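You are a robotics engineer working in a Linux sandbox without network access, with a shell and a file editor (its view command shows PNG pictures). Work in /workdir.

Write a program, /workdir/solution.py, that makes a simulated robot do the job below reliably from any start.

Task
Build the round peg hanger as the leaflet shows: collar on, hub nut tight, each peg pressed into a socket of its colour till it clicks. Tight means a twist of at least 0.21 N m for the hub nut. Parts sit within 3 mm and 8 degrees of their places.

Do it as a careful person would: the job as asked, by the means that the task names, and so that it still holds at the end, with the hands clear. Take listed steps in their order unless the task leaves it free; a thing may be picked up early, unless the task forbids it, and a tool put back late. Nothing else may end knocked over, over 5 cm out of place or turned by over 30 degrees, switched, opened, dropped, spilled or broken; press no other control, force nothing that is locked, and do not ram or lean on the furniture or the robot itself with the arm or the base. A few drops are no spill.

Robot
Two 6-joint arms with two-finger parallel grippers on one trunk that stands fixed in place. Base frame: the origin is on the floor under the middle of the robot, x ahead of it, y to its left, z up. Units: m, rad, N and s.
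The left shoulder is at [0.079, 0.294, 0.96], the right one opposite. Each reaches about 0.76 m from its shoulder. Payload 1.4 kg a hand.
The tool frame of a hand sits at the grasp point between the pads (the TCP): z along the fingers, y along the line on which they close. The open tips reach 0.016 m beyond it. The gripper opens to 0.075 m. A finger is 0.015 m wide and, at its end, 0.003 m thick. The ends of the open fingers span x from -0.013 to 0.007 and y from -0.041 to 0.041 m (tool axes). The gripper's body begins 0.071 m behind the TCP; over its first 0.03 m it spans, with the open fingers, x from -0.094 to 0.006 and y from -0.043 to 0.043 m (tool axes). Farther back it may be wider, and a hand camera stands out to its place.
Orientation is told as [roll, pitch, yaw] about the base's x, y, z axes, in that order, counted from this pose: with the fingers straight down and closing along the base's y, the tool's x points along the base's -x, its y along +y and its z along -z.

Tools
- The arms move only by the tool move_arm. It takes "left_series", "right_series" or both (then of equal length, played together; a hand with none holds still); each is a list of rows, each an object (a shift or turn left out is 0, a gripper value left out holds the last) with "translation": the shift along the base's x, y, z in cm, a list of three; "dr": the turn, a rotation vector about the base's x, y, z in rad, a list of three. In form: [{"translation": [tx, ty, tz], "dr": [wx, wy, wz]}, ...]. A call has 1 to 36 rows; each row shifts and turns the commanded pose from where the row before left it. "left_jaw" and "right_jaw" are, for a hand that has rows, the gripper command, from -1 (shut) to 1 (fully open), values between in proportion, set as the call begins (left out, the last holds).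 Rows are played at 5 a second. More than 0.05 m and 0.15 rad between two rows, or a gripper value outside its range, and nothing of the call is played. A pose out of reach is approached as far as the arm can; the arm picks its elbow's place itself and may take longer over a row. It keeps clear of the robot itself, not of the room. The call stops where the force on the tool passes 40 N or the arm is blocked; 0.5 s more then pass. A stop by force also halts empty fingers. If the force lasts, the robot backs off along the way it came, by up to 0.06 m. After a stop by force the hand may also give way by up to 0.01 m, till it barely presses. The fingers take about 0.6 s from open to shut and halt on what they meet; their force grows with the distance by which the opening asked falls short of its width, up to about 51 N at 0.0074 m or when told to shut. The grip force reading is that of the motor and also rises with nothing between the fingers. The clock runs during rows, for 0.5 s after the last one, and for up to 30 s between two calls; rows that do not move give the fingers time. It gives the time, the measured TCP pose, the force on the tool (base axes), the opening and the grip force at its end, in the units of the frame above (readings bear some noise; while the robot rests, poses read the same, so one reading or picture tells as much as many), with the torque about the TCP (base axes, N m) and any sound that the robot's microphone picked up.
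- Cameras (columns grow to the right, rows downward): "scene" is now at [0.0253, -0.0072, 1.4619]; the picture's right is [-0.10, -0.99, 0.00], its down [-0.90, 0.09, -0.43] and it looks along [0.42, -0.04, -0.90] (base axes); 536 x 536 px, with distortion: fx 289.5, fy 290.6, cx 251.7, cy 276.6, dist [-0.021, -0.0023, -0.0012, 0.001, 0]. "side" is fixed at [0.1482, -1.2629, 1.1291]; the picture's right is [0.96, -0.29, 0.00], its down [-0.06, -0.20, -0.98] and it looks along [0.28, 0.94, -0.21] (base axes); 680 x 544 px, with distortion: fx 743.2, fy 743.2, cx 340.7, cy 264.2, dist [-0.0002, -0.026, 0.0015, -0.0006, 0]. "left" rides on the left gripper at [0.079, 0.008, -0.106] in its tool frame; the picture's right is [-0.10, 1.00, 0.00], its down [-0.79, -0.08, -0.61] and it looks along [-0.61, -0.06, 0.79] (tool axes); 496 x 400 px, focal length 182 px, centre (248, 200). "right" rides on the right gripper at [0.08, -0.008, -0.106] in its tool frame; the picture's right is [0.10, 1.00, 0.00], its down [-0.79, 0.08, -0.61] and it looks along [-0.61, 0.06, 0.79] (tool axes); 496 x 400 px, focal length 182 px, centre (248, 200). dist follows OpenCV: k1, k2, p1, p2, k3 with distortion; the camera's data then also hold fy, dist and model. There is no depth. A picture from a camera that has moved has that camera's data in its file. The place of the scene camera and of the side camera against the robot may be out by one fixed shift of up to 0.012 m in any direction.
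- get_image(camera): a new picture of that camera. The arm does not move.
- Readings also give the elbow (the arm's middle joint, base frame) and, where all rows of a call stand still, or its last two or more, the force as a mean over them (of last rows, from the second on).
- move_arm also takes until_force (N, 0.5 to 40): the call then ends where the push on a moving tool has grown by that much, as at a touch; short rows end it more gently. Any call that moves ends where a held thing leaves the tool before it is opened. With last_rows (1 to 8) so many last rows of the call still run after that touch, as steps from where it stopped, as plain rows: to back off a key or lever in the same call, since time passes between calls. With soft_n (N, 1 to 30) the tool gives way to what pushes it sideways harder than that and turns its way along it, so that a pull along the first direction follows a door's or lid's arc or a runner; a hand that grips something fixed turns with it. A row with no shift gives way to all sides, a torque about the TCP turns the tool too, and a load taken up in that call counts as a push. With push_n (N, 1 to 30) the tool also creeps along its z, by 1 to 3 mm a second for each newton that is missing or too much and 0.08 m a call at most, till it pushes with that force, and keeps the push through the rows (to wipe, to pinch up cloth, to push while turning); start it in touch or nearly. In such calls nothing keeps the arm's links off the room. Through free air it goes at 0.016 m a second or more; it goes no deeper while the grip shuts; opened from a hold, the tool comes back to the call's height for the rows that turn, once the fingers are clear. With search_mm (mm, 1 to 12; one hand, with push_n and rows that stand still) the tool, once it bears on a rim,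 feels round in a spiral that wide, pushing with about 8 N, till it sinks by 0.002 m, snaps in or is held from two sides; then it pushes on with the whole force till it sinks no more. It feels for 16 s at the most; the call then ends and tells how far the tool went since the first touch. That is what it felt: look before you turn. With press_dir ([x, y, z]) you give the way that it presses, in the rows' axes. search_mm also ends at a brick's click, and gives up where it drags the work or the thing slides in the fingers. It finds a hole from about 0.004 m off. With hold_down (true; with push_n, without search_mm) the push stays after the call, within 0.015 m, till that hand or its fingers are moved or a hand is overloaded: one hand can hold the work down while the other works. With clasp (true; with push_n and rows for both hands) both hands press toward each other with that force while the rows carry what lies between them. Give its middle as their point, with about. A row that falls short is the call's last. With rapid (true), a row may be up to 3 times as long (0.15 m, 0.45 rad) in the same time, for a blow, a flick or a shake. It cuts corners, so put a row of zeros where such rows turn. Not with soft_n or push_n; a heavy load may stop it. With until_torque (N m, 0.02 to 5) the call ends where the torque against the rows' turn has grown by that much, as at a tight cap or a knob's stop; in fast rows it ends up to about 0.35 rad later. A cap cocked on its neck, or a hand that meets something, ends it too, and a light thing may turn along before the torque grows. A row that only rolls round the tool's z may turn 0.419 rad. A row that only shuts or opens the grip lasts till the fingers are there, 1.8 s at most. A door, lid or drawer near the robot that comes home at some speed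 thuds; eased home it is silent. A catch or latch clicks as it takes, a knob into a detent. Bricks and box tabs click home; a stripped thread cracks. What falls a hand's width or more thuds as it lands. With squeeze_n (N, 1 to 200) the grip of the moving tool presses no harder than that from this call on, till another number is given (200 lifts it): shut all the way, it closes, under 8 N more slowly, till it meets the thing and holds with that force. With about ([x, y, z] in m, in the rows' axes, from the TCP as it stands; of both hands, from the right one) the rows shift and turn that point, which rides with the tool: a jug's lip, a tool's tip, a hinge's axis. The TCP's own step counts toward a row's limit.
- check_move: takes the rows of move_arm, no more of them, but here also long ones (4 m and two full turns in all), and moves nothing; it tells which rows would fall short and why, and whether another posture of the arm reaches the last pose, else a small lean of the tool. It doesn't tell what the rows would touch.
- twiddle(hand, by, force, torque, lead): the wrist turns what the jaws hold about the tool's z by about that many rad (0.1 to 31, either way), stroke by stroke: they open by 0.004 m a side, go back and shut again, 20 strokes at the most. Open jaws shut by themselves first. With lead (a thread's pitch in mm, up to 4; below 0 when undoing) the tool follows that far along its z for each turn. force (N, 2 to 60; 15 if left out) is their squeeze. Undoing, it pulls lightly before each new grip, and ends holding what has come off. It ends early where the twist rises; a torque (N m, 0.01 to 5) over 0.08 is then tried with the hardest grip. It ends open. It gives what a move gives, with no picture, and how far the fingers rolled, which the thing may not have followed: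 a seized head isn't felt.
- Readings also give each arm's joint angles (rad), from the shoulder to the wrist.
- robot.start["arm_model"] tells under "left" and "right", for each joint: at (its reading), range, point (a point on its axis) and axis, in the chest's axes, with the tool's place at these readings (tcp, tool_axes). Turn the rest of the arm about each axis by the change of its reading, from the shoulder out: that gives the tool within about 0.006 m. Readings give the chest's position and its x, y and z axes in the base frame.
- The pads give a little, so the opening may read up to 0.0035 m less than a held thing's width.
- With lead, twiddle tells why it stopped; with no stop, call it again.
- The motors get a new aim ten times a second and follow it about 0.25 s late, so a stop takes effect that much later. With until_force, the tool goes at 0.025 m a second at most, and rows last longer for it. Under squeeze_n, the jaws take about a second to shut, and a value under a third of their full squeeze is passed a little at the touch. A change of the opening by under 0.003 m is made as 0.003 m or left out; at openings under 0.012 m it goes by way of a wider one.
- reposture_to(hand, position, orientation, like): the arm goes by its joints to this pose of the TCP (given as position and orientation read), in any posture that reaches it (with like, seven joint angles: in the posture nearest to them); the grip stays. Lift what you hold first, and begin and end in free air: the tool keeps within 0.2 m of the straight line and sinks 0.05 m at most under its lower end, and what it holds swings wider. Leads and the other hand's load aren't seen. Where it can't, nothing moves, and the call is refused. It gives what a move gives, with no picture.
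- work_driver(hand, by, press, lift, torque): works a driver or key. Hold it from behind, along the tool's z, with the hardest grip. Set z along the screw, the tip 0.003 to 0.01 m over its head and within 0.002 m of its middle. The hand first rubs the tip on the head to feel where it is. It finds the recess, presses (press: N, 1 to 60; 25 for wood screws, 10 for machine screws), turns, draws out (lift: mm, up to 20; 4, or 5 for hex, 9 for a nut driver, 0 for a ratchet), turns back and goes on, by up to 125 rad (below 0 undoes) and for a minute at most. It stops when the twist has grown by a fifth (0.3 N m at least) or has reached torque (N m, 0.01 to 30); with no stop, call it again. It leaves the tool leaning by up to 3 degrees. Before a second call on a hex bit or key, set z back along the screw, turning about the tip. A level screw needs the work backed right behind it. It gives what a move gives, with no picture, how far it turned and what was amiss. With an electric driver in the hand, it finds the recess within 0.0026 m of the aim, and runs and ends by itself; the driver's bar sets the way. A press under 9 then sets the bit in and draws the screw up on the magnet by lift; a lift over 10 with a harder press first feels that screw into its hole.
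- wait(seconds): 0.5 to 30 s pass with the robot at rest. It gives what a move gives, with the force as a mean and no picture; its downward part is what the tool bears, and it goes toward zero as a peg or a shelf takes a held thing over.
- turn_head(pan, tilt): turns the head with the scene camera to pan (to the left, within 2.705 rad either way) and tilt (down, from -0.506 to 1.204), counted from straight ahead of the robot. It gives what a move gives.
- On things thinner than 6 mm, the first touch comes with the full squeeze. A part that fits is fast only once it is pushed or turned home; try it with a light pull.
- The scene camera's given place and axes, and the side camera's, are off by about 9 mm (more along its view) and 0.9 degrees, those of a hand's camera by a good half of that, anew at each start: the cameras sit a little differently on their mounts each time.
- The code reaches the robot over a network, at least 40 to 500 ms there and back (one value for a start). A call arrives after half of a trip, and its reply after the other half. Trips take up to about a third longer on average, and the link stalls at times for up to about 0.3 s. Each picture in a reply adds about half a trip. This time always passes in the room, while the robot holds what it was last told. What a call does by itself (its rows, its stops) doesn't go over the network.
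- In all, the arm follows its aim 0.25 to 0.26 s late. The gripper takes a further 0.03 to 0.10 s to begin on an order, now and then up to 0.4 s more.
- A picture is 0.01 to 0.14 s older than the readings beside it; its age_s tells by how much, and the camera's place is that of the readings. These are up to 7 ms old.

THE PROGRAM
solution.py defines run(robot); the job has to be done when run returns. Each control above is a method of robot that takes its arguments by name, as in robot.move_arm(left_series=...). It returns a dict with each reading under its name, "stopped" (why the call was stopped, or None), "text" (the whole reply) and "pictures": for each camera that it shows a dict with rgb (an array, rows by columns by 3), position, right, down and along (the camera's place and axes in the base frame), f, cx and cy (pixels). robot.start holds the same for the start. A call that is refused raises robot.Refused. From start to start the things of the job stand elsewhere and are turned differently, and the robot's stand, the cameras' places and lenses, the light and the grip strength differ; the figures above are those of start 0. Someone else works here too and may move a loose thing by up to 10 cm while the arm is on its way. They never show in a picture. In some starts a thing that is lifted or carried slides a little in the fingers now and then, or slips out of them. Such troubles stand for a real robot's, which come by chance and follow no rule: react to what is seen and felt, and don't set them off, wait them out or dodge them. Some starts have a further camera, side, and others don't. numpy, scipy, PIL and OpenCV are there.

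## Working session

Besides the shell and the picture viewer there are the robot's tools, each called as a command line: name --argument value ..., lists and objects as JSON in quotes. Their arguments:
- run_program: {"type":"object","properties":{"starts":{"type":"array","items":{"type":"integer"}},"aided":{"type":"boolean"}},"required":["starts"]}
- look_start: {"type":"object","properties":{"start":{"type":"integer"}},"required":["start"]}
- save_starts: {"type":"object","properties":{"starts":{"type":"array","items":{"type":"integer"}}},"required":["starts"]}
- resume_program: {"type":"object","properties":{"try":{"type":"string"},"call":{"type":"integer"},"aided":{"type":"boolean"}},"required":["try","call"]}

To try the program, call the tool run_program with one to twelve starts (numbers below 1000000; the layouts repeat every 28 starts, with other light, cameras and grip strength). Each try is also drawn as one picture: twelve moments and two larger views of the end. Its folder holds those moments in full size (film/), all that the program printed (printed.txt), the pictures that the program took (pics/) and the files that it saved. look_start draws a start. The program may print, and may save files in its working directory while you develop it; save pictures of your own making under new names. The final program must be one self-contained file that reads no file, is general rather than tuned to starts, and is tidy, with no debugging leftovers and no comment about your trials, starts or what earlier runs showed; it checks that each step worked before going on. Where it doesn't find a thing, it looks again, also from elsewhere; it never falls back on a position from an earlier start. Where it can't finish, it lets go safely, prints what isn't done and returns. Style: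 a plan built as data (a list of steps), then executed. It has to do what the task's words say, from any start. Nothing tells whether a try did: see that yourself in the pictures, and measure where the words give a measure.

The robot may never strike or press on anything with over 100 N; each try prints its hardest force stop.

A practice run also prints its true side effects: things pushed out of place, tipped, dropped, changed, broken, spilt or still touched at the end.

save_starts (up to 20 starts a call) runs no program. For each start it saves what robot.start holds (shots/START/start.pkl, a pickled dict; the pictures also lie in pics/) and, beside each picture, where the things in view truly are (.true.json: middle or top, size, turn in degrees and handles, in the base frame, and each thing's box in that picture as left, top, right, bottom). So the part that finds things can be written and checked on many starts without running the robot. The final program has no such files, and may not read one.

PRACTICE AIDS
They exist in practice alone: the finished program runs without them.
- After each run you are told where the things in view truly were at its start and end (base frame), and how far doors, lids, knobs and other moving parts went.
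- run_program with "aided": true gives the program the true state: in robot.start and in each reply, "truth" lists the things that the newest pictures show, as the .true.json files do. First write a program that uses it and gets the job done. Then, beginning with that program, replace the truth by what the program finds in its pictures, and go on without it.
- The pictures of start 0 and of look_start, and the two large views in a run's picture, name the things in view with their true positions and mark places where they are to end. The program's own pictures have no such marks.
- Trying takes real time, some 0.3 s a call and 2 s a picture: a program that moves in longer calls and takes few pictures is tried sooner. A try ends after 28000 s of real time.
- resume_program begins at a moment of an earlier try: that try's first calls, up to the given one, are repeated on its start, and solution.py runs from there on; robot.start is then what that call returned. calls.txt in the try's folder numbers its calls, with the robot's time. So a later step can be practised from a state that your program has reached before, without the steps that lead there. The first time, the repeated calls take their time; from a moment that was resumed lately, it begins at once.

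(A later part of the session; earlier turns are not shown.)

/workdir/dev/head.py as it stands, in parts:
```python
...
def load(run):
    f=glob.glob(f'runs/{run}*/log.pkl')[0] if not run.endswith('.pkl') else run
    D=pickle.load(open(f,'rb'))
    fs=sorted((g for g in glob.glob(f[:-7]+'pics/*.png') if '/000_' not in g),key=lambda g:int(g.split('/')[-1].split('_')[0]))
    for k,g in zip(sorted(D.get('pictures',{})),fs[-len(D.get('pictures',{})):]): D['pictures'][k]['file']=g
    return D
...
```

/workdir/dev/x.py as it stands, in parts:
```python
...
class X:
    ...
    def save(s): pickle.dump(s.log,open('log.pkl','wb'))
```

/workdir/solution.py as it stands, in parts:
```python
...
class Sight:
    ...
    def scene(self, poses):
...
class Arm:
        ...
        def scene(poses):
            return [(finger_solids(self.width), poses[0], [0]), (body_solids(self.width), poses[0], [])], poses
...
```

run_program --starts '[1037,1038,1041,1042,1044,1046,1047,1048,1049,1052,1053,1054]' --aided false

```text
start 1037: the program ran to its end; ended at 1052 s after 645 calls; force stops 0; side effects: none; picture: runs/034_start1037/film.png
truly, at the start (base frame, m): hub collar middle [0.313, 0.073, 0.756], turned 147.0 degrees; hub nut middle [0.483, -0.267, 0.756], turned -72.0 degrees; hanger peg middle [0.315, 0.122, 0.785], turned -90.0 degrees; hanger peg middle [0.315, -0.377, 0.785], turned -90.0 degrees; hanger peg middle [0.395, 0.232, 0.785], turned -90.0 degrees; hanger peg middle [0.315, 0.177, 0.785], turned -90.0 degrees; hanger peg middle [0.315, -0.432, 0.785], turned -90.0 degrees; hanger peg middle [0.395, 0.122, 0.785], turned -90.0 degrees; hanger peg middle [0.315, 0.232, 0.785], turned -90.0 degrees; hanger peg middle [0.315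, -0.322, 0.785], turned -90.0 degrees; hanger peg middle [0.395, -0.377, 0.785], turned -90.0 degrees; hanger peg middle [0.395, 0.177, 0.785], turned -90.0 degrees; hanger peg middle [0.395, -0.432, 0.785], turned -90.0 degrees; hanger peg middle [0.395, -0.322, 0.785], turned -90.0 degrees; large hanger peg middle [0.475, 0.122, 0.792], turned -90.0 degrees; large hanger peg middle [0.475, 0.177, 0.792], turned -90.0 degrees
truly, at the end (base frame, m): hub collar middle [0.394, -0.099, 0.768], turned 97.0 degrees; hub nut middle [0.394, -0.099, 0.784], turned 169.0 degrees; hanger peg middle [0.395, -0.227, 0.789], turned -90.0 degrees; hanger peg middle [0.329, 0.012, 0.789], turned -89.0 degrees; hanger peg middle [0.283, -0.036, 0.789], turned -91.0 degrees; hanger peg middle [0.393, 0.029, 0.789], turned -91.0 degrees; hanger peg middle [0.459, -0.209, 0.789], turned -89.0 degrees; hanger peg middle [0.457, 0.012, 0.789], turned -90.0 degrees; hanger peg middle [0.266, -0.1, 0.789], turned -91.0 degrees; hanger peg middle [0.284, -0.164, 0.789], turned 90.0 degrees; hanger peg middle [0.331, -0.211, 0.789], turned -89.0 degrees; hanger peg middle [0.522, -0.098, 0.789], turned -89.0 degrees; hanger peg middle [0.505, -0.034, 0.789], turned -90.0 degrees; hanger peg middle [0.505, -0.162, 0.789], turned -89.0 degrees; large hanger peg middle [0.394, -0.031, 0.797], turned -91.0 degrees; large hanger peg middle [0.453, -0.064, 0.797], turned -91.0 degrees
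The hanger is built.

start 1038: the program ran to its end; ended at 1116 s after 654 calls; force stops 0; side effects: none; picture: runs/034_start1038/film.png
truly, at the start (base frame, m): hub collar middle [0.37, 0.222, 0.756], turned 69.0 degrees; hub nut middle [0.467, -0.164, 0.756], turned 89.0 degrees; hanger peg middle [0.415, 0.222, 0.785], turned -90.0 degrees; hanger peg middle [0.415, -0.277, 0.785], turned -90.0 degrees; hanger peg middle [0.495, 0.332, 0.785], turned -90.0 degrees; hanger peg middle [0.415, 0.277, 0.785], turned -90.0 degrees; hanger peg middle [0.415, -0.332, 0.785], turned -90.0 degrees; hanger peg middle [0.495, 0.222, 0.785], turned -90.0 degrees; hanger peg middle [0.415, 0.332, 0.785], turned -90.0 degrees; hanger peg middle [0.415, -0.222, 0.785], turned -90.0 degrees; hanger peg middle [0.495, -0.277, 0.785], turned -90.0 degrees; hanger peg middle [0.495, 0.277, 0.785], turned -90.0 degrees; hanger peg middle [0.495, -0.332, 0.785], turned -90.0 degrees; hanger peg middle [0.495, -0.222, 0.785], turned -90.0 degrees; large hanger peg middle [0.575, 0.222, 0.792], turned -90.0 degrees; large hanger peg middle [0.575, 0.277, 0.792], turned -90.0 degrees
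truly, at the end (base frame, m): hub collar middle [0.476, -0.001, 0.768], turned 36.0 degrees; hub nut middle [0.475, -0.001, 0.784], turned 27.0 degrees; hanger peg middle [0.481, 0.127, 0.789], turned -93.0 degrees; hanger peg middle [0.416, 0.112, 0.789], turned -93.0 degrees; hanger peg middle [0.544, 0.107, 0.789], turned -92.0 degrees; hanger peg middle [0.347, 0.005, 0.789], turned -92.0 degrees; hanger peg middle [0.362, -0.06, 0.789], turned -93.0 degrees; hanger peg middle [0.366, 0.068, 0.789], turned -93.0 degrees; hanger peg middle [0.47, -0.129, 0.789], turned -93.0 degrees; hanger peg middle [0.589, 0.058, 0.789], turned -92.0 degrees; hanger peg middle [0.584, -0.07, 0.789], turned -94.0 degrees; hanger peg middle [0.603, -0.006, 0.789], turned -93.0 degrees; hanger peg middle [0.534, -0.114, 0.789], turned -93.0 degrees; hanger peg middle [0.406, -0.109, 0.789], turned -93.0 degrees; large hanger peg middle [0.478, 0.067, 0.797], turned -92.0 degrees; large hanger peg middle [0.415, -0.032, 0.797], turned -92.0 degrees
The hanger is built.

start 1041: the program ran to its end; ended at 1008 s after 615 calls; force stops 0; side effects: none; picture: runs/034_start1041/film.png
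truly, at the start (base frame, m): hub collar middle [0.271, 0.072, 0.756], turned -21.0 degrees; hub nut middle [0.4, -0.576, 0.748], turned 23.0 degrees; hanger peg middle [0.315, 0.072, 0.785], turned -90.0 degrees; hanger peg middle [0.315, -0.427, 0.785], turned -90.0 degrees; hanger peg middle [0.395, 0.182, 0.785], turned -90.0 degrees; hanger peg middle [0.315, 0.127, 0.785], turned -90.0 degrees; hanger peg middle [0.315, -0.482, 0.785], turned -90.0 degrees; hanger peg middle [0.395, 0.072, 0.785], turned -90.0 degrees; hanger peg middle [0.315, 0.182, 0.785], turned -90.0 degrees; hanger peg middle [0.315, -0.372, 0.785], turned -90.0 degrees; hanger peg middle [0.395, -0.427, 0.785], turned -90.0 degrees; hanger peg middle [0.395, 0.127, 0.785], turned -90.0 degrees; hanger peg middle [0.395, -0.482, 0.785], turned -90.0 degrees; hanger peg middle [0.395, -0.372, 0.785], turned -90.0 degrees; large hanger peg middle [0.475, 0.072, 0.792], turned -90.0 degrees; large hanger peg middle [0.475, 0.127, 0.792], turned -90.0 degrees
truly, at the end (base frame, m): hub collar middle [0.395, -0.15, 0.768], turned -98.0 degrees; hub nut middle [0.395, -0.15, 0.784], turned -13.0 degrees; hanger peg middle [0.267, -0.15, 0.789], turned -89.0 degrees; hanger peg middle [0.33, -0.039, 0.789], turned -89.0 degrees; hanger peg middle [0.283, -0.086, 0.789], turned -89.0 degrees; hanger peg middle [0.395, -0.278, 0.79], turned -89.0 degrees; hanger peg middle [0.505, -0.085, 0.789], turned -89.0 degrees; hanger peg middle [0.506, -0.213, 0.789], turned -90.0 degrees; hanger peg middle [0.394, -0.022, 0.789], turned -89.0 degrees; hanger peg middle [0.284, -0.214, 0.789], turned 90.0 degrees; hanger peg middle [0.458, -0.039, 0.789], turned -90.0 degrees; hanger peg middle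 [0.523, -0.149, 0.789], turned -89.0 degrees; hanger peg middle [0.459, -0.26, 0.789], turned -89.0 degrees; hanger peg middle [0.331, -0.261, 0.789], turned -89.0 degrees; large hanger peg middle [0.454, -0.184, 0.797], turned -90.0 degrees; large hanger peg middle [0.394, -0.082, 0.797], turned -89.0 degrees
The hanger is built.

start 1042: the program ran to its end; ended at 1010 s after 724 calls; force stops 1, the hardest at 40 N; side effects: none; picture: runs/034_start1042/film.png
truly, at the start (base frame, m): hub collar middle [0.378, 0.168, 0.756], turned -90.0 degrees; hub nut middle [0.365, -0.213, 0.756], turned 150.0 degrees; hanger peg middle [0.415, 0.222, 0.785], turned -90.0 degrees; hanger peg middle [0.415, -0.277, 0.785], turned -90.0 degrees; hanger peg middle [0.495, 0.332, 0.785], turned -90.0 degrees; hanger peg middle [0.415, 0.277, 0.785], turned -90.0 degrees; hanger peg middle [0.415, -0.332, 0.785], turned -90.0 degrees; hanger peg middle [0.495, 0.222, 0.785], turned -90.0 degrees; hanger peg middle [0.415, 0.332, 0.785], turned -90.0 degrees; hanger peg middle [0.415, -0.222, 0.785], turned -90.0 degrees; hanger peg middle [0.495, -0.277, 0.785], turned -90.0 degrees; hanger peg middle [0.495, 0.277, 0.785], turned -90.0 degrees; hanger peg middle [0.495, -0.332, 0.785], turned -90.0 degrees; hanger peg middle [0.495, -0.222, 0.785], turned -90.0 degrees; large hanger peg middle [0.575, 0.222, 0.792], turned -90.0 degrees; large hanger peg middle [0.575, 0.277, 0.792], turned -90.0 degrees
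truly, at the end (base frame, m): hub collar middle [0.476, 0.002, 0.768], turned -23.0 degrees; hub nut middle [0.476, 0.002, 0.784], turned 168.0 degrees; hanger peg middle [0.492, 0.129, 0.789], turned -97.0 degrees; hanger peg middle [0.358, -0.048, 0.789], turned -98.0 degrees; hanger peg middle [0.553, 0.104, 0.789], turned -97.0 degrees; hanger peg middle [0.349, 0.018, 0.789], turned -97.0 degrees; hanger peg middle [0.526, -0.116, 0.789], turned -97.0 degrees; hanger peg middle [0.374, 0.079, 0.789], turned -97.0 degrees; hanger peg middle [0.461, -0.125, 0.789], turned -96.0 degrees; hanger peg middle [0.594, 0.052, 0.789], turned -98.0 degrees; hanger peg middle [0.579, -0.075, 0.789], turned -98.0 degrees; hanger peg middle [0.603, -0.014, 0.789], turned -97.0 degrees; hanger peg middle [0.426, 0.12, 0.789], turned -97.0 degrees; hanger peg middle [0.399, -0.101, 0.789], turned -97.0 degrees; large hanger peg middle [0.484, 0.069, 0.797], turned -97.0 degrees; large hanger peg middle [0.422, 0.043, 0.797], turned -97.0 degrees
collar on: the collar part is no longer where it was
The hanger is built.

start 1044: the program ran to its end; ended at 926 s after 626 calls; force stops 0; side effects: none; picture: runs/034_start1044/film.png
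truly, at the start (base frame, m): hub collar middle [0.278, 0.118, 0.756], turned -90.0 degrees; hub nut middle [0.252, -0.416, 0.756], turned -40.0 degrees; hanger peg middle [0.315, 0.172, 0.785], turned -90.0 degrees; hanger peg middle [0.315, -0.327, 0.785], turned -90.0 degrees; hanger peg middle [0.395, 0.282, 0.785], turned -90.0 degrees; hanger peg middle [0.315, 0.227, 0.785], turned -90.0 degrees; hanger peg middle [0.315, -0.382, 0.785], turned -90.0 degrees; hanger peg middle [0.395, 0.172, 0.785], turned -90.0 degrees; hanger peg middle [0.315, 0.282, 0.785], turned -90.0 degrees; hanger peg middle [0.315, -0.272, 0.785], turned -90.0 degrees; hanger peg middle [0.395, -0.327, 0.785], turned -90.0 degrees; hanger peg middle [0.395, 0.227, 0.785], turned -90.0 degrees; hanger peg middle [0.395, -0.382, 0.785], turned -90.0 degrees; hanger peg middle [0.395, -0.272, 0.785], turned -90.0 degrees; large hanger peg middle [0.475, 0.172, 0.792], turned -90.0 degrees; large hanger peg middle [0.475, 0.227, 0.792], turned -90.0 degrees
truly, at the end (base frame, m): hub collar middle [0.393, -0.048, 0.768], turned 92.0 degrees; hub nut middle [0.393, -0.048, 0.784], turned -105.0 degrees; hanger peg middle [0.393, -0.176, 0.789], turned 90.0 degrees; hanger peg middle [0.329, 0.062, 0.789], turned -90.0 degrees; hanger peg middle [0.282, 0.015, 0.789], turned 91.0 degrees; hanger peg middle [0.265, -0.049, 0.789], turned -90.0 degrees; hanger peg middle [0.457, -0.159, 0.789], turned -90.0 degrees; hanger peg middle [0.456, 0.063, 0.789], turned -90.0 degrees; hanger peg middle [0.393, 0.08, 0.789], turned -90.0 degrees; hanger peg middle [0.282, -0.113, 0.789], turned -90.0 degrees; hanger peg middle [0.504, -0.112, 0.789], turned -90.0 degrees; hanger peg middle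 [0.521, -0.048, 0.789], turned -89.0 degrees; hanger peg middle [0.504, 0.016, 0.789], turned -90.0 degrees; hanger peg middle [0.329, -0.159, 0.789], turned -90.0 degrees; large hanger peg middle [0.334, -0.014, 0.797], turned -90.0 degrees; large hanger peg middle [0.393, 0.02, 0.797], turned -90.0 degrees
The hanger is built.

start 1046: the program ran to its end; ended at 908 s after 605 calls; force stops 0; side effects: none; picture: runs/034_start1046/film.png
truly, at the start (base frame, m): hub collar middle [0.272, 0.216, 0.756], turned 140.0 degrees; hub nut middle [0.253, -0.367, 0.756], turned 52.0 degrees; hanger peg middle [0.315, 0.222, 0.785], turned -90.0 degrees; hanger peg middle [0.315, -0.277, 0.785], turned -90.0 degrees; hanger peg middle [0.395, 0.332, 0.785], turned -90.0 degrees; hanger peg middle [0.315, 0.277, 0.785], turned -90.0 degrees; hanger peg middle [0.315, -0.332, 0.785], turned -90.0 degrees; hanger peg middle [0.395, 0.222, 0.785], turned -90.0 degrees; hanger peg middle [0.315, 0.332, 0.785], turned -90.0 degrees; hanger peg middle [0.315, -0.222, 0.785], turned -90.0 degrees; hanger peg middle [0.395, -0.277, 0.785], turned -90.0 degrees; hanger peg middle [0.395, 0.277, 0.785], turned -90.0 degrees; hanger peg middle [0.395, -0.332, 0.785], turned -90.0 degrees; hanger peg middle [0.395, -0.222, 0.785], turned -90.0 degrees; large hanger peg middle [0.475, 0.222, 0.792], turned -90.0 degrees; large hanger peg middle [0.475, 0.277, 0.792], turned -90.0 degrees
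truly, at the end (base frame, m): hub collar middle [0.394, 0.001, 0.768], turned 80.0 degrees; hub nut middle [0.394, 0.001, 0.784], turned -122.0 degrees; hanger peg middle [0.266, -0.001, 0.789], turned -88.0 degrees; hanger peg middle [0.284, -0.065, 0.789], turned -89.0 degrees; hanger peg middle [0.282, 0.063, 0.789], turned 91.0 degrees; hanger peg middle [0.391, 0.129, 0.789], turned -89.0 degrees; hanger peg middle [0.327, 0.111, 0.789], turned -88.0 degrees; hanger peg middle [0.455, 0.114, 0.789], turned -89.0 degrees; hanger peg middle [0.522, 0.004, 0.789], turned -89.0 degrees; hanger peg middle [0.503, 0.068, 0.789], turned -89.0 degrees; hanger peg middle [0.506, -0.06, 0.789], turned -88.0 degrees; hanger peg middle [0.397, -0.126, 0.789], turned -88.0 degrees; hanger peg middle [0.46, -0.108, 0.789], turned -88.0 degrees; hanger peg middle [0.332, -0.111, 0.789], turned -89.0 degrees; large hanger peg middle [0.334, 0.034, 0.797], turned -88.0 degrees; large hanger peg middle [0.452, 0.037, 0.797], turned -89.0 degrees
The hanger is built.

start 1047: the program ran to its end; ended at 1033 s after 710 calls; force stops 0; side effects: none; picture: runs/034_start1047/film.png
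truly, at the start (base frame, m): hub collar middle [0.503, 0.168, 0.756], turned -167.0 degrees; hub nut middle [0.361, -0.205, 0.756], turned -36.0 degrees; hanger peg middle [0.415, 0.222, 0.785], turned -90.0 degrees; hanger peg middle [0.415, -0.277, 0.785], turned -90.0 degrees; hanger peg middle [0.495, 0.332, 0.785], turned -90.0 degrees; hanger peg middle [0.415, 0.277, 0.785], turned -90.0 degrees; hanger peg middle [0.415, -0.332, 0.785], turned -90.0 degrees; hanger peg middle [0.495, 0.222, 0.785], turned -90.0 degrees; hanger peg middle [0.415, 0.332, 0.785], turned -90.0 degrees; hanger peg middle [0.415, -0.222, 0.785], turned -90.0 degrees; hanger peg middle [0.495, -0.277, 0.785], turned -90.0 degrees; hanger peg middle [0.495, 0.277, 0.785], turned -90.0 degrees; hanger peg middle [0.495, -0.332, 0.785], turned -90.0 degrees; hanger peg middle [0.495, -0.222, 0.785], turned -90.0 degrees; large hanger peg middle [0.575, 0.222, 0.792], turned -90.0 degrees; large hanger peg middle [0.575, 0.277, 0.792], turned -90.0 degrees
truly, at the end (base frame, m): hub collar middle [0.475, -0.001, 0.768], turned 30.0 degrees; hub nut middle [0.475, -0.001, 0.784], turned -10.0 degrees; hanger peg middle [0.483, 0.126, 0.789], turned -93.0 degrees; hanger peg middle [0.361, -0.059, 0.789], turned -93.0 degrees; hanger peg middle [0.546, 0.105, 0.789], turned -93.0 degrees; hanger peg middle [0.347, 0.006, 0.789], turned -94.0 degrees; hanger peg middle [0.533, -0.116, 0.789], turned -93.0 degrees; hanger peg middle [0.368, 0.069, 0.789], turned -93.0 degrees; hanger peg middle [0.468, -0.129, 0.789], turned -93.0 degrees; hanger peg middle [0.59, 0.056, 0.789], turned -92.0 degrees; hanger peg middle [0.582, -0.072, 0.789], turned -94.0 degrees; hanger peg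 middle [0.603, -0.009, 0.789], turned -92.0 degrees; hanger peg middle [0.418, 0.113, 0.789], turned -93.0 degrees; hanger peg middle [0.405, -0.108, 0.789], turned -93.0 degrees; large hanger peg middle [0.536, 0.029, 0.797], turned -93.0 degrees; large hanger peg middle [0.479, 0.067, 0.797], turned -93.0 degrees
The hanger is built.

start 1048: the program ran to its end; ended at 1077 s after 620 calls; force stops 0; side effects: none; picture: runs/034_start1048/film.png
truly, at the start (base frame, m): hub collar middle [0.317, 0.098, 0.756], turned -144.0 degrees; hub nut middle [0.372, -0.279, 0.756], turned 45.0 degrees; hanger peg middle [0.365, 0.122, 0.785], turned -90.0 degrees; hanger peg middle [0.365, -0.377, 0.785], turned -90.0 degrees; hanger peg middle [0.445, 0.232, 0.785], turned -90.0 degrees; hanger peg middle [0.365, 0.177, 0.785], turned -90.0 degrees; hanger peg middle [0.365, -0.432, 0.785], turned -90.0 degrees; hanger peg middle [0.445, 0.122, 0.785], turned -90.0 degrees; hanger peg middle [0.365, 0.232, 0.785], turned -90.0 degrees; hanger peg middle [0.365, -0.322, 0.785], turned -90.0 degrees; hanger peg middle [0.445, -0.377, 0.785], turned -90.0 degrees; hanger peg middle [0.445, 0.177, 0.785], turned -90.0 degrees; hanger peg middle [0.445, -0.432, 0.785], turned -90.0 degrees; hanger peg middle [0.445, -0.322, 0.785], turned -90.0 degrees; large hanger peg middle [0.525, 0.122, 0.792], turned -90.0 degrees; large hanger peg middle [0.525, 0.177, 0.792], turned -90.0 degrees
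truly, at the end (base frame, m): hub collar middle [0.433, -0.104, 0.768], turned 157.0 degrees; hub nut middle [0.433, -0.103, 0.784], turned -3.0 degrees; hanger peg middle [0.435, -0.231, 0.789], turned -90.0 degrees; hanger peg middle [0.543, -0.038, 0.789], turned -90.0 degrees; hanger peg middle [0.322, -0.041, 0.789], turned -89.0 degrees; hanger peg middle [0.561, -0.102, 0.789], turned -88.0 degrees; hanger peg middle [0.499, -0.213, 0.789], turned -90.0 degrees; hanger peg middle [0.496, 0.008, 0.789], turned -89.0 degrees; hanger peg middle [0.432, 0.025, 0.789], turned -89.0 degrees; hanger peg middle [0.368, 0.007, 0.79], turned -90.0 degrees; hanger peg middle [0.545, -0.166, 0.789], turned -89.0 degrees; hanger peg middle [0.305, -0.105, 0.789], turned -89.0 degrees; hanger peg middle [0.323, -0.169, 0.789], turned -90.0 degrees; hanger peg middle [0.371, -0.215, 0.789], turned -90.0 degrees; large hanger peg middle [0.433, -0.035, 0.797], turned -89.0 degrees; large hanger peg middle [0.374, -0.07, 0.797], turned -89.0 degrees
The hanger is built.

start 1049: the program ran to its end; ended at 979 s after 680 calls; force stops 1, the hardest at 40 N; side effects: none; picture: runs/034_start1049/film.png
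truly, at the start (base frame, m): hub collar middle [0.311, 0.048, 0.756], turned -42.0 degrees; hub nut middle [0.304, -0.506, 0.756], turned 131.0 degrees; hanger peg middle [0.365, 0.072, 0.785], turned -90.0 degrees; hanger peg middle [0.365, -0.427, 0.785], turned -90.0 degrees; hanger peg middle [0.445, 0.182, 0.785], turned -90.0 degrees; hanger peg middle [0.365, 0.127, 0.785], turned -90.0 degrees; hanger peg middle [0.365, -0.482, 0.785], turned -90.0 degrees; hanger peg middle [0.445, 0.072, 0.785], turned -90.0 degrees; hanger peg middle [0.365, 0.182, 0.785], turned -90.0 degrees; hanger peg middle [0.365, -0.372, 0.785], turned -90.0 degrees; hanger peg middle [0.445, -0.427, 0.785], turned -90.0 degrees; hanger peg middle [0.445, 0.127, 0.785], turned -90.0 degrees; hanger peg middle [0.445, -0.482, 0.785], turned -90.0 degrees; hanger peg middle [0.445, -0.372, 0.785], turned -90.0 degrees; large hanger peg middle [0.525, 0.072, 0.792], turned -90.0 degrees; large hanger peg middle [0.525, 0.127, 0.792], turned -90.0 degrees
truly, at the end (base frame, m): hub collar middle [0.438, -0.152, 0.768], turned -81.0 degrees; hub nut middle [0.438, -0.153, 0.784], turned -164.0 degrees; hanger peg middle [0.31, -0.153, 0.789], turned -90.0 degrees; hanger peg middle [0.502, -0.263, 0.789], turned -89.0 degrees; hanger peg middle [0.327, -0.09, 0.789], turned -88.0 degrees; hanger peg middle [0.439, -0.281, 0.789], turned -90.0 degrees; hanger peg middle [0.548, -0.088, 0.789], turned -90.0 degrees; hanger peg middle [0.501, -0.041, 0.789], turned -90.0 degrees; hanger peg middle [0.437, -0.025, 0.789], turned -90.0 degrees; hanger peg middle [0.373, -0.042, 0.789], turned -90.0 degrees; hanger peg middle [0.375, -0.264, 0.789], turned -89.0 degrees; hanger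 peg middle [0.566, -0.152, 0.789], turned -90.0 degrees; hanger peg middle [0.327, -0.217, 0.789], turned -90.0 degrees; hanger peg middle [0.549, -0.216, 0.789], turned -90.0 degrees; large hanger peg middle [0.497, -0.118, 0.797], turned -89.0 degrees; large hanger peg middle [0.437, -0.085, 0.797], turned -89.0 degrees
The hanger is built.

start 1052: the program ran to its end; ended at 901 s after 654 calls; force stops 1, the hardest at 40 N; side effects: none; picture: runs/034_start1052/film.png
truly, at the start (base frame, m): hub collar middle [0.353, 0.082, 0.756], turned 2.0 degrees; hub nut middle [0.321, -0.27, 0.756], turned 99.0 degrees; hanger peg middle [0.315, 0.122, 0.785], turned -90.0 degrees; hanger peg middle [0.315, -0.377, 0.785], turned -90.0 degrees; hanger peg middle [0.395, 0.232, 0.785], turned -90.0 degrees; hanger peg middle [0.315, 0.177, 0.785], turned -90.0 degrees; hanger peg middle [0.315, -0.432, 0.785], turned -90.0 degrees; hanger peg middle [0.395, 0.122, 0.785], turned -90.0 degrees; hanger peg middle [0.315, 0.232, 0.785], turned -90.0 degrees; hanger peg middle [0.315, -0.322, 0.785], turned -90.0 degrees; hanger peg middle [0.395, -0.377, 0.785], turned -90.0 degrees; hanger peg middle [0.395, 0.177, 0.785], turned -90.0 degrees; hanger peg middle [0.395, -0.432, 0.785], turned -90.0 degrees; hanger peg middle [0.395, -0.322, 0.785], turned -90.0 degrees; large hanger peg middle [0.475, 0.122, 0.792], turned -90.0 degrees; large hanger peg middle [0.475, 0.177, 0.792], turned -90.0 degrees
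truly, at the end (base frame, m): hub collar middle [0.391, -0.1, 0.768], turned 22.0 degrees; hub nut middle [0.391, -0.1, 0.784], turned 139.0 degrees; hanger peg middle [0.392, -0.228, 0.789], turned -89.0 degrees; hanger peg middle [0.326, 0.01, 0.789], turned -90.0 degrees; hanger peg middle [0.279, -0.037, 0.789], turned -90.0 degrees; hanger peg middle [0.39, 0.028, 0.789], turned -90.0 degrees; hanger peg middle [0.456, -0.21, 0.789], turned -90.0 degrees; hanger peg middle [0.454, 0.012, 0.789], turned -90.0 degrees; hanger peg middle [0.263, -0.101, 0.789], turned -90.0 degrees; hanger peg middle [0.281, -0.165, 0.789], turned 90.0 degrees; hanger peg middle [0.328, -0.211, 0.789], turned -89.0 degrees; hanger peg middle [0.519, -0.098, 0.79], turned -89.0 degrees; hanger peg middle [0.501, -0.034, 0.789], turned -91.0 degrees; hanger peg middle [0.503, -0.163, 0.789], turned -91.0 degrees; large hanger peg middle [0.332, -0.067, 0.797], turned -89.0 degrees; large hanger peg middle [0.39, -0.032, 0.797], turned -90.0 degrees
The hanger is built.

start 1053: the program ran to its end; ended at 1335 s after 749 calls; force stops 1, the hardest at 42 N; side effects: none; picture: runs/034_start1053/film.png
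truly, at the start (base frame, m): hub collar middle [0.632, 0.092, 0.756], turned 82.0 degrees; hub nut middle [0.344, -0.391, 0.756], turned -122.0 degrees; hanger peg middle [0.415, 0.122, 0.785], turned -90.0 degrees; hanger peg middle [0.415, -0.377, 0.785], turned -90.0 degrees; hanger peg middle [0.495, 0.232, 0.785], turned -90.0 degrees; hanger peg middle [0.415, 0.177, 0.785], turned -90.0 degrees; hanger peg middle [0.415, -0.432, 0.785], turned -90.0 degrees; hanger peg middle [0.495, 0.122, 0.785], turned -90.0 degrees; hanger peg middle [0.415, 0.232, 0.785], turned -90.0 degrees; hanger peg middle [0.415, -0.322, 0.785], turned -90.0 degrees; hanger peg middle [0.495, -0.377, 0.785], turned -90.0 degrees; hanger peg middle [0.495, 0.177, 0.785], turned -90.0 degrees; hanger peg middle [0.495, -0.432, 0.785], turned -90.0 degrees; hanger peg middle [0.495, -0.322, 0.785], turned -90.0 degrees; large hanger peg middle [0.575, 0.122, 0.792], turned -90.0 degrees; large hanger peg middle [0.575, 0.177, 0.792], turned -90.0 degrees
truly, at the end (base frame, m): hub collar middle [0.476, -0.103, 0.768], turned -20.0 degrees; hub nut middle [0.476, -0.102, 0.784], turned 88.0 degrees; hanger peg middle [0.471, -0.23, 0.789], turned -92.0 degrees; hanger peg middle [0.589, -0.042, 0.789], turned 88.0 degrees; hanger peg middle [0.543, 0.006, 0.789], turned -92.0 degrees; hanger peg middle [0.604, -0.107, 0.789], turned -93.0 degrees; hanger peg middle [0.415, 0.011, 0.789], turned -92.0 degrees; hanger peg middle [0.367, -0.035, 0.789], turned -92.0 degrees; hanger peg middle [0.48, 0.026, 0.789], turned -92.0 degrees; hanger peg middle [0.536, -0.215, 0.789], turned -92.0 degrees; hanger peg middle [0.408, -0.211, 0.789], turned -92.0 degrees; hanger peg middle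 [0.348, -0.098, 0.789], turned -92.0 degrees; hanger peg middle [0.363, -0.163, 0.789], turned -91.0 degrees; hanger peg middle [0.584, -0.17, 0.789], turned -92.0 degrees; large hanger peg middle [0.478, -0.034, 0.797], turned -91.0 degrees; large hanger peg middle [0.418, -0.066, 0.797], turned -92.0 degrees
collar on: the collar part does not go in
The hanger is built.

start 1054: the program ran to its end; ended at 943 s after 648 calls; force stops 0; side effects: none; picture: runs/034_start1054/film.png
truly, at the start (base frame, m): hub collar middle [0.402, 0.071, 0.756], turned 124.0 degrees; hub nut middle [0.346, -0.278, 0.756], turned 25.0 degrees; hanger peg middle [0.315, 0.122, 0.785], turned -90.0 degrees; hanger peg middle [0.315, -0.377, 0.785], turned -90.0 degrees; hanger peg middle [0.395, 0.232, 0.785], turned -90.0 degrees; hanger peg middle [0.315, 0.177, 0.785], turned -90.0 degrees; hanger peg middle [0.315, -0.432, 0.785], turned -90.0 degrees; hanger peg middle [0.395, 0.122, 0.785], turned -90.0 degrees; hanger peg middle [0.315, 0.232, 0.785], turned -90.0 degrees; hanger peg middle [0.315, -0.322, 0.785], turned -90.0 degrees; hanger peg middle [0.395, -0.377, 0.785], turned -90.0 degrees; hanger peg middle [0.395, 0.177, 0.785], turned -90.0 degrees; hanger peg middle [0.395, -0.432, 0.785], turned -90.0 degrees; hanger peg middle [0.395, -0.322, 0.785], turned -90.0 degrees; large hanger peg middle [0.475, 0.122, 0.792], turned -90.0 degrees; large hanger peg middle [0.475, 0.177, 0.792], turned -90.0 degrees
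truly, at the end (base frame, m): hub collar middle [0.395, -0.096, 0.768], turned 76.0 degrees; hub nut middle [0.395, -0.096, 0.784], turned 55.0 degrees; hanger peg middle [0.398, -0.224, 0.789], turned -88.0 degrees; hanger peg middle [0.286, -0.163, 0.789], turned 92.0 degrees; hanger peg middle [0.283, -0.034, 0.789], turned -88.0 degrees; hanger peg middle [0.392, 0.032, 0.789], turned -88.0 degrees; hanger peg middle [0.328, 0.013, 0.789], turned -88.0 degrees; hanger peg middle [0.456, 0.016, 0.789], turned -88.0 degrees; hanger peg middle [0.267, -0.099, 0.79], turned -88.0 degrees; hanger peg middle [0.462, -0.205, 0.789], turned -88.0 degrees; hanger peg middle [0.334, -0.209, 0.789], turned -88.0 degrees; hanger peg middle [0.523, -0.093, 0.789], turned -89.0 degrees; hanger peg middle [0.504, -0.029, 0.789], turned -89.0 degrees; hanger peg middle [0.507, -0.157, 0.789], turned -88.0 degrees; large hanger peg middle [0.335, -0.063, 0.797], turned -88.0 degrees; large hanger peg middle [0.453, -0.061, 0.797], turned -89.0 degrees
The hanger is built.
```

```bash
cd /workdir && ls runs/034_start1037 runs/034_start1037/film && ls runs/034_start1037/pics | tail -8 && tail -5 runs/034_start1037/calls.txt | cut -c1-300; cat mont.py; cp solution.py final_034.py
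```

```text
runs/034_start1037:
calls.txt
film
film.png
pics
printed.txt
solution.py

runs/034_start1037/film:
00_0s.png
01_38s.png
02_73s.png
03_123s.png
04_179s.png
05_275s.png
06_342s.png
07_454s.png
08_628s.png
09_775s.png
10_908s.png
11_1052s.png
687_left.json
687_left.png
689_left.json
689_left.png
691_left.json
691_left.png
693_left.json
693_left.png
641 1038.8 s check_move
642 1042.0 s move_arm
643 1043.4 s move_arm
644 1044.9 s move_arm
645 1051.9 s move_arm
import sys
from PIL import Image, ImageDraw
# usage: mont.py out cols scale [crop l,t,r,b] files
out=sys.argv[1];cols=int(sys.argv[2]);sc=float(sys.argv[3]);fs=sys.argv[4:]
crop=None
if fs[0].count(',')==3: crop=tuple(map(int,fs[0].split(',')));fs=fs[1:]
ims=[]
for f in fs:
    im=Image.open(f).convert('RGB')
    if crop: im=im.crop(crop)
    im=im.resize((int(im.width*sc),int(im.height*sc)),Image.LANCZOS)
    ImageDraw.Draw(im).text((3,3),f.split('/')[-1],fill=(255,0,255)); ims.append(im)
w=max(i.width for i in ims);h=max(i.height for i in ims)
W=Image.new('RGB',(w*cols,h*((len(ims)+cols-1)//cols)))
for k,im in enumerate(ims): W.paste(im,(k%cols*w,k//cols*h))
W.save(out)
```

View /workdir/runs/034_start1053/film.png

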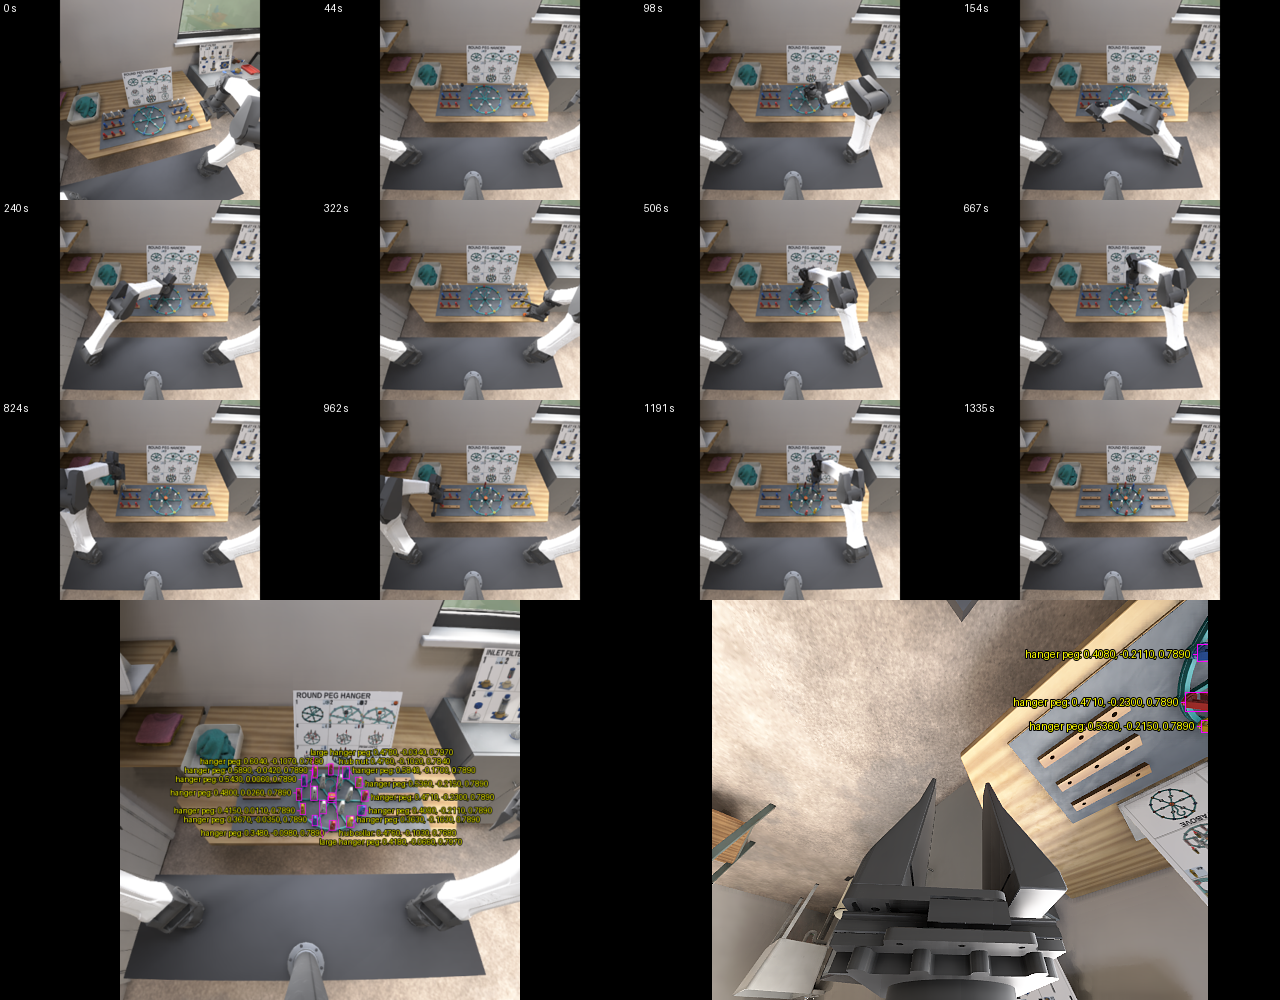

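```bash
cd /workdir && python3 - <<'E'
from PIL import Image
import glob,os
for d in sorted(glob.glob('runs/034_*')):
    f=sorted(glob.glob(d+'/film/*'))
    sc=sorted(glob.glob(d+'/pics/*scene.png'))
    print(d, Image.open(f[-1]).size, len(sc), [os.path.basename(s) for s in sc][:4], os.path.basename(sc[-1]), len(glob.glob(d+'/pics/*.png')))
E
cat runs/034_start1037/pics/$(ls runs/034_start1037/pics | grep scene.json | tail -1) | head -40; grep -n "def run" -A32 solution.py
```

```text
runs/034_start1037 (640, 400) 3 ['000_scene.png', '004_scene.png', '227_scene.png'] 227_scene.png 207
runs/034_start1038 (640, 400) 3 ['000_scene.png', '004_scene.png', '234_scene.png'] 234_scene.png 205
runs/034_start1041 (640, 400) 4 ['000_scene.png', '004_scene.png', '052_scene.png', '225_scene.png'] 225_scene.png 197
runs/034_start1042 (640, 400) 3 ['000_scene.png', '004_scene.png', '274_scene.png'] 274_scene.png 229
runs/034_start1044 (640, 400) 4 ['000_scene.png', '004_scene.png', '061_scene.png', '227_scene.png'] 227_scene.png 199
runs/034_start1046 (640, 400) 3 ['000_scene.png', '004_scene.png', '224_scene.png'] 224_scene.png 187
runs/034_start1047 (640, 400) 3 ['000_scene.png', '004_scene.png', '272_scene.png'] 272_scene.png 218
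runs/034_start1048 (640, 400) 3 ['000_scene.png', '004_scene.png', '231_scene.png'] 231_scene.png 190
runs/034_start1049 (640, 400) 4 ['000_scene.png', '004_scene.png', '059_scene.png', '232_scene.png'] 232_scene.png 221
runs/034_start1052 (640, 400) 3 ['000_scene.png', '004_scene.png', '206_scene.png'] 206_scene.png 216
runs/034_start1053 (640, 400) 5 ['000_scene.png', '004_scene.png', '097_scene.png', '169_scene.png'] 350_scene.png 243
runs/034_start1054 (640, 400) 3 ['000_scene.png', '004_scene.png', '206_scene.png'] 206_scene.png 219
{"position": [0.0326, -0.0001, 1.4677], "right": [-0.0009, -1.0, 0.0], "down": [-0.8684, 0.0008, -0.4959], "along": [0.4959, -0.0004, -0.8684], "f": 278.1, "cx": 251.7, "cy": 276.6, "fy": 279.2, "dist": [-0.021, -0.0023, -0.0012, 0.001, 0], "model": "radial", "age_s": 0.035}1868:def run(robot):
1869-    job = Job(robot)
1870-    for number, entry in enumerate(PLAN):
1871-        if not attempt(job, *entry):
1872-            attempt(job, 'letting go', Job.give_up, ())
1873-            print('Not done: ' + ', '.join(name for name, _, _ in PLAN[number:]))
1874-            return
1875-    print('The hanger is built.')
```

```bash
cd /workdir && cat > v/ends.py <<'E'
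import sys,glob,json,numpy as np
from PIL import Image, ImageDraw
hub={1037:(.394,-.099),1038:(.476,-.001),1041:(.395,-.15),1042:(.476,.002),1044:(.393,-.048),1046:(.394,.001),1047:(.475,-.001),1048:(.433,-.104),1049:(.438,-.152),1052:(.391,-.1),1053:(.476,-.103),1054:(.395,-.096)}
tiles=[]
for s,(x,y) in hub.items():
    d=f'runs/034_start{s}'
    p=sorted(glob.glob(d+'/pics/*scene.png'))[-1]
    c=json.load(open(p[:-3]+'json'))
    v=np.array([x,y,.77])-c['position']; z=v@c['along']
    u=c['cx']+c['f']*(v@c['right'])/z; w=c['cy']+c['fy']*(v@c['down'])/z
    r=62
    a=Image.open(p).convert('RGB').crop((int(u-r),int(w-r),int(u+r),int(w+r))).resize((380,380),Image.LANCZOS)
    e=Image.open(sorted(glob.glob(d+'/film/*'))[-1]).convert('RGB')
    k=400/536; u2=120+u*k; w2=w*k; r2=r*k
    b=e.crop((round(u2-r2),round(w2-r2),round(u2+r2),round(w2+r2))).resize((380,380),Image.LANCZOS)
    ImageDraw.Draw(a).text((3,3),str(s),fill=(255,0,255))
    tiles+= [a,b]
for n in range(2):
    W=Image.new('RGB',(380*4,380*3))
    for k,t in enumerate(tiles[n*12:n*12+12]): W.paste(t,(k%4*380,k//4*380))
    W.save(f'v/ends{n}.png')
E
python3 v/ends.py
```

```text
(no output)
```

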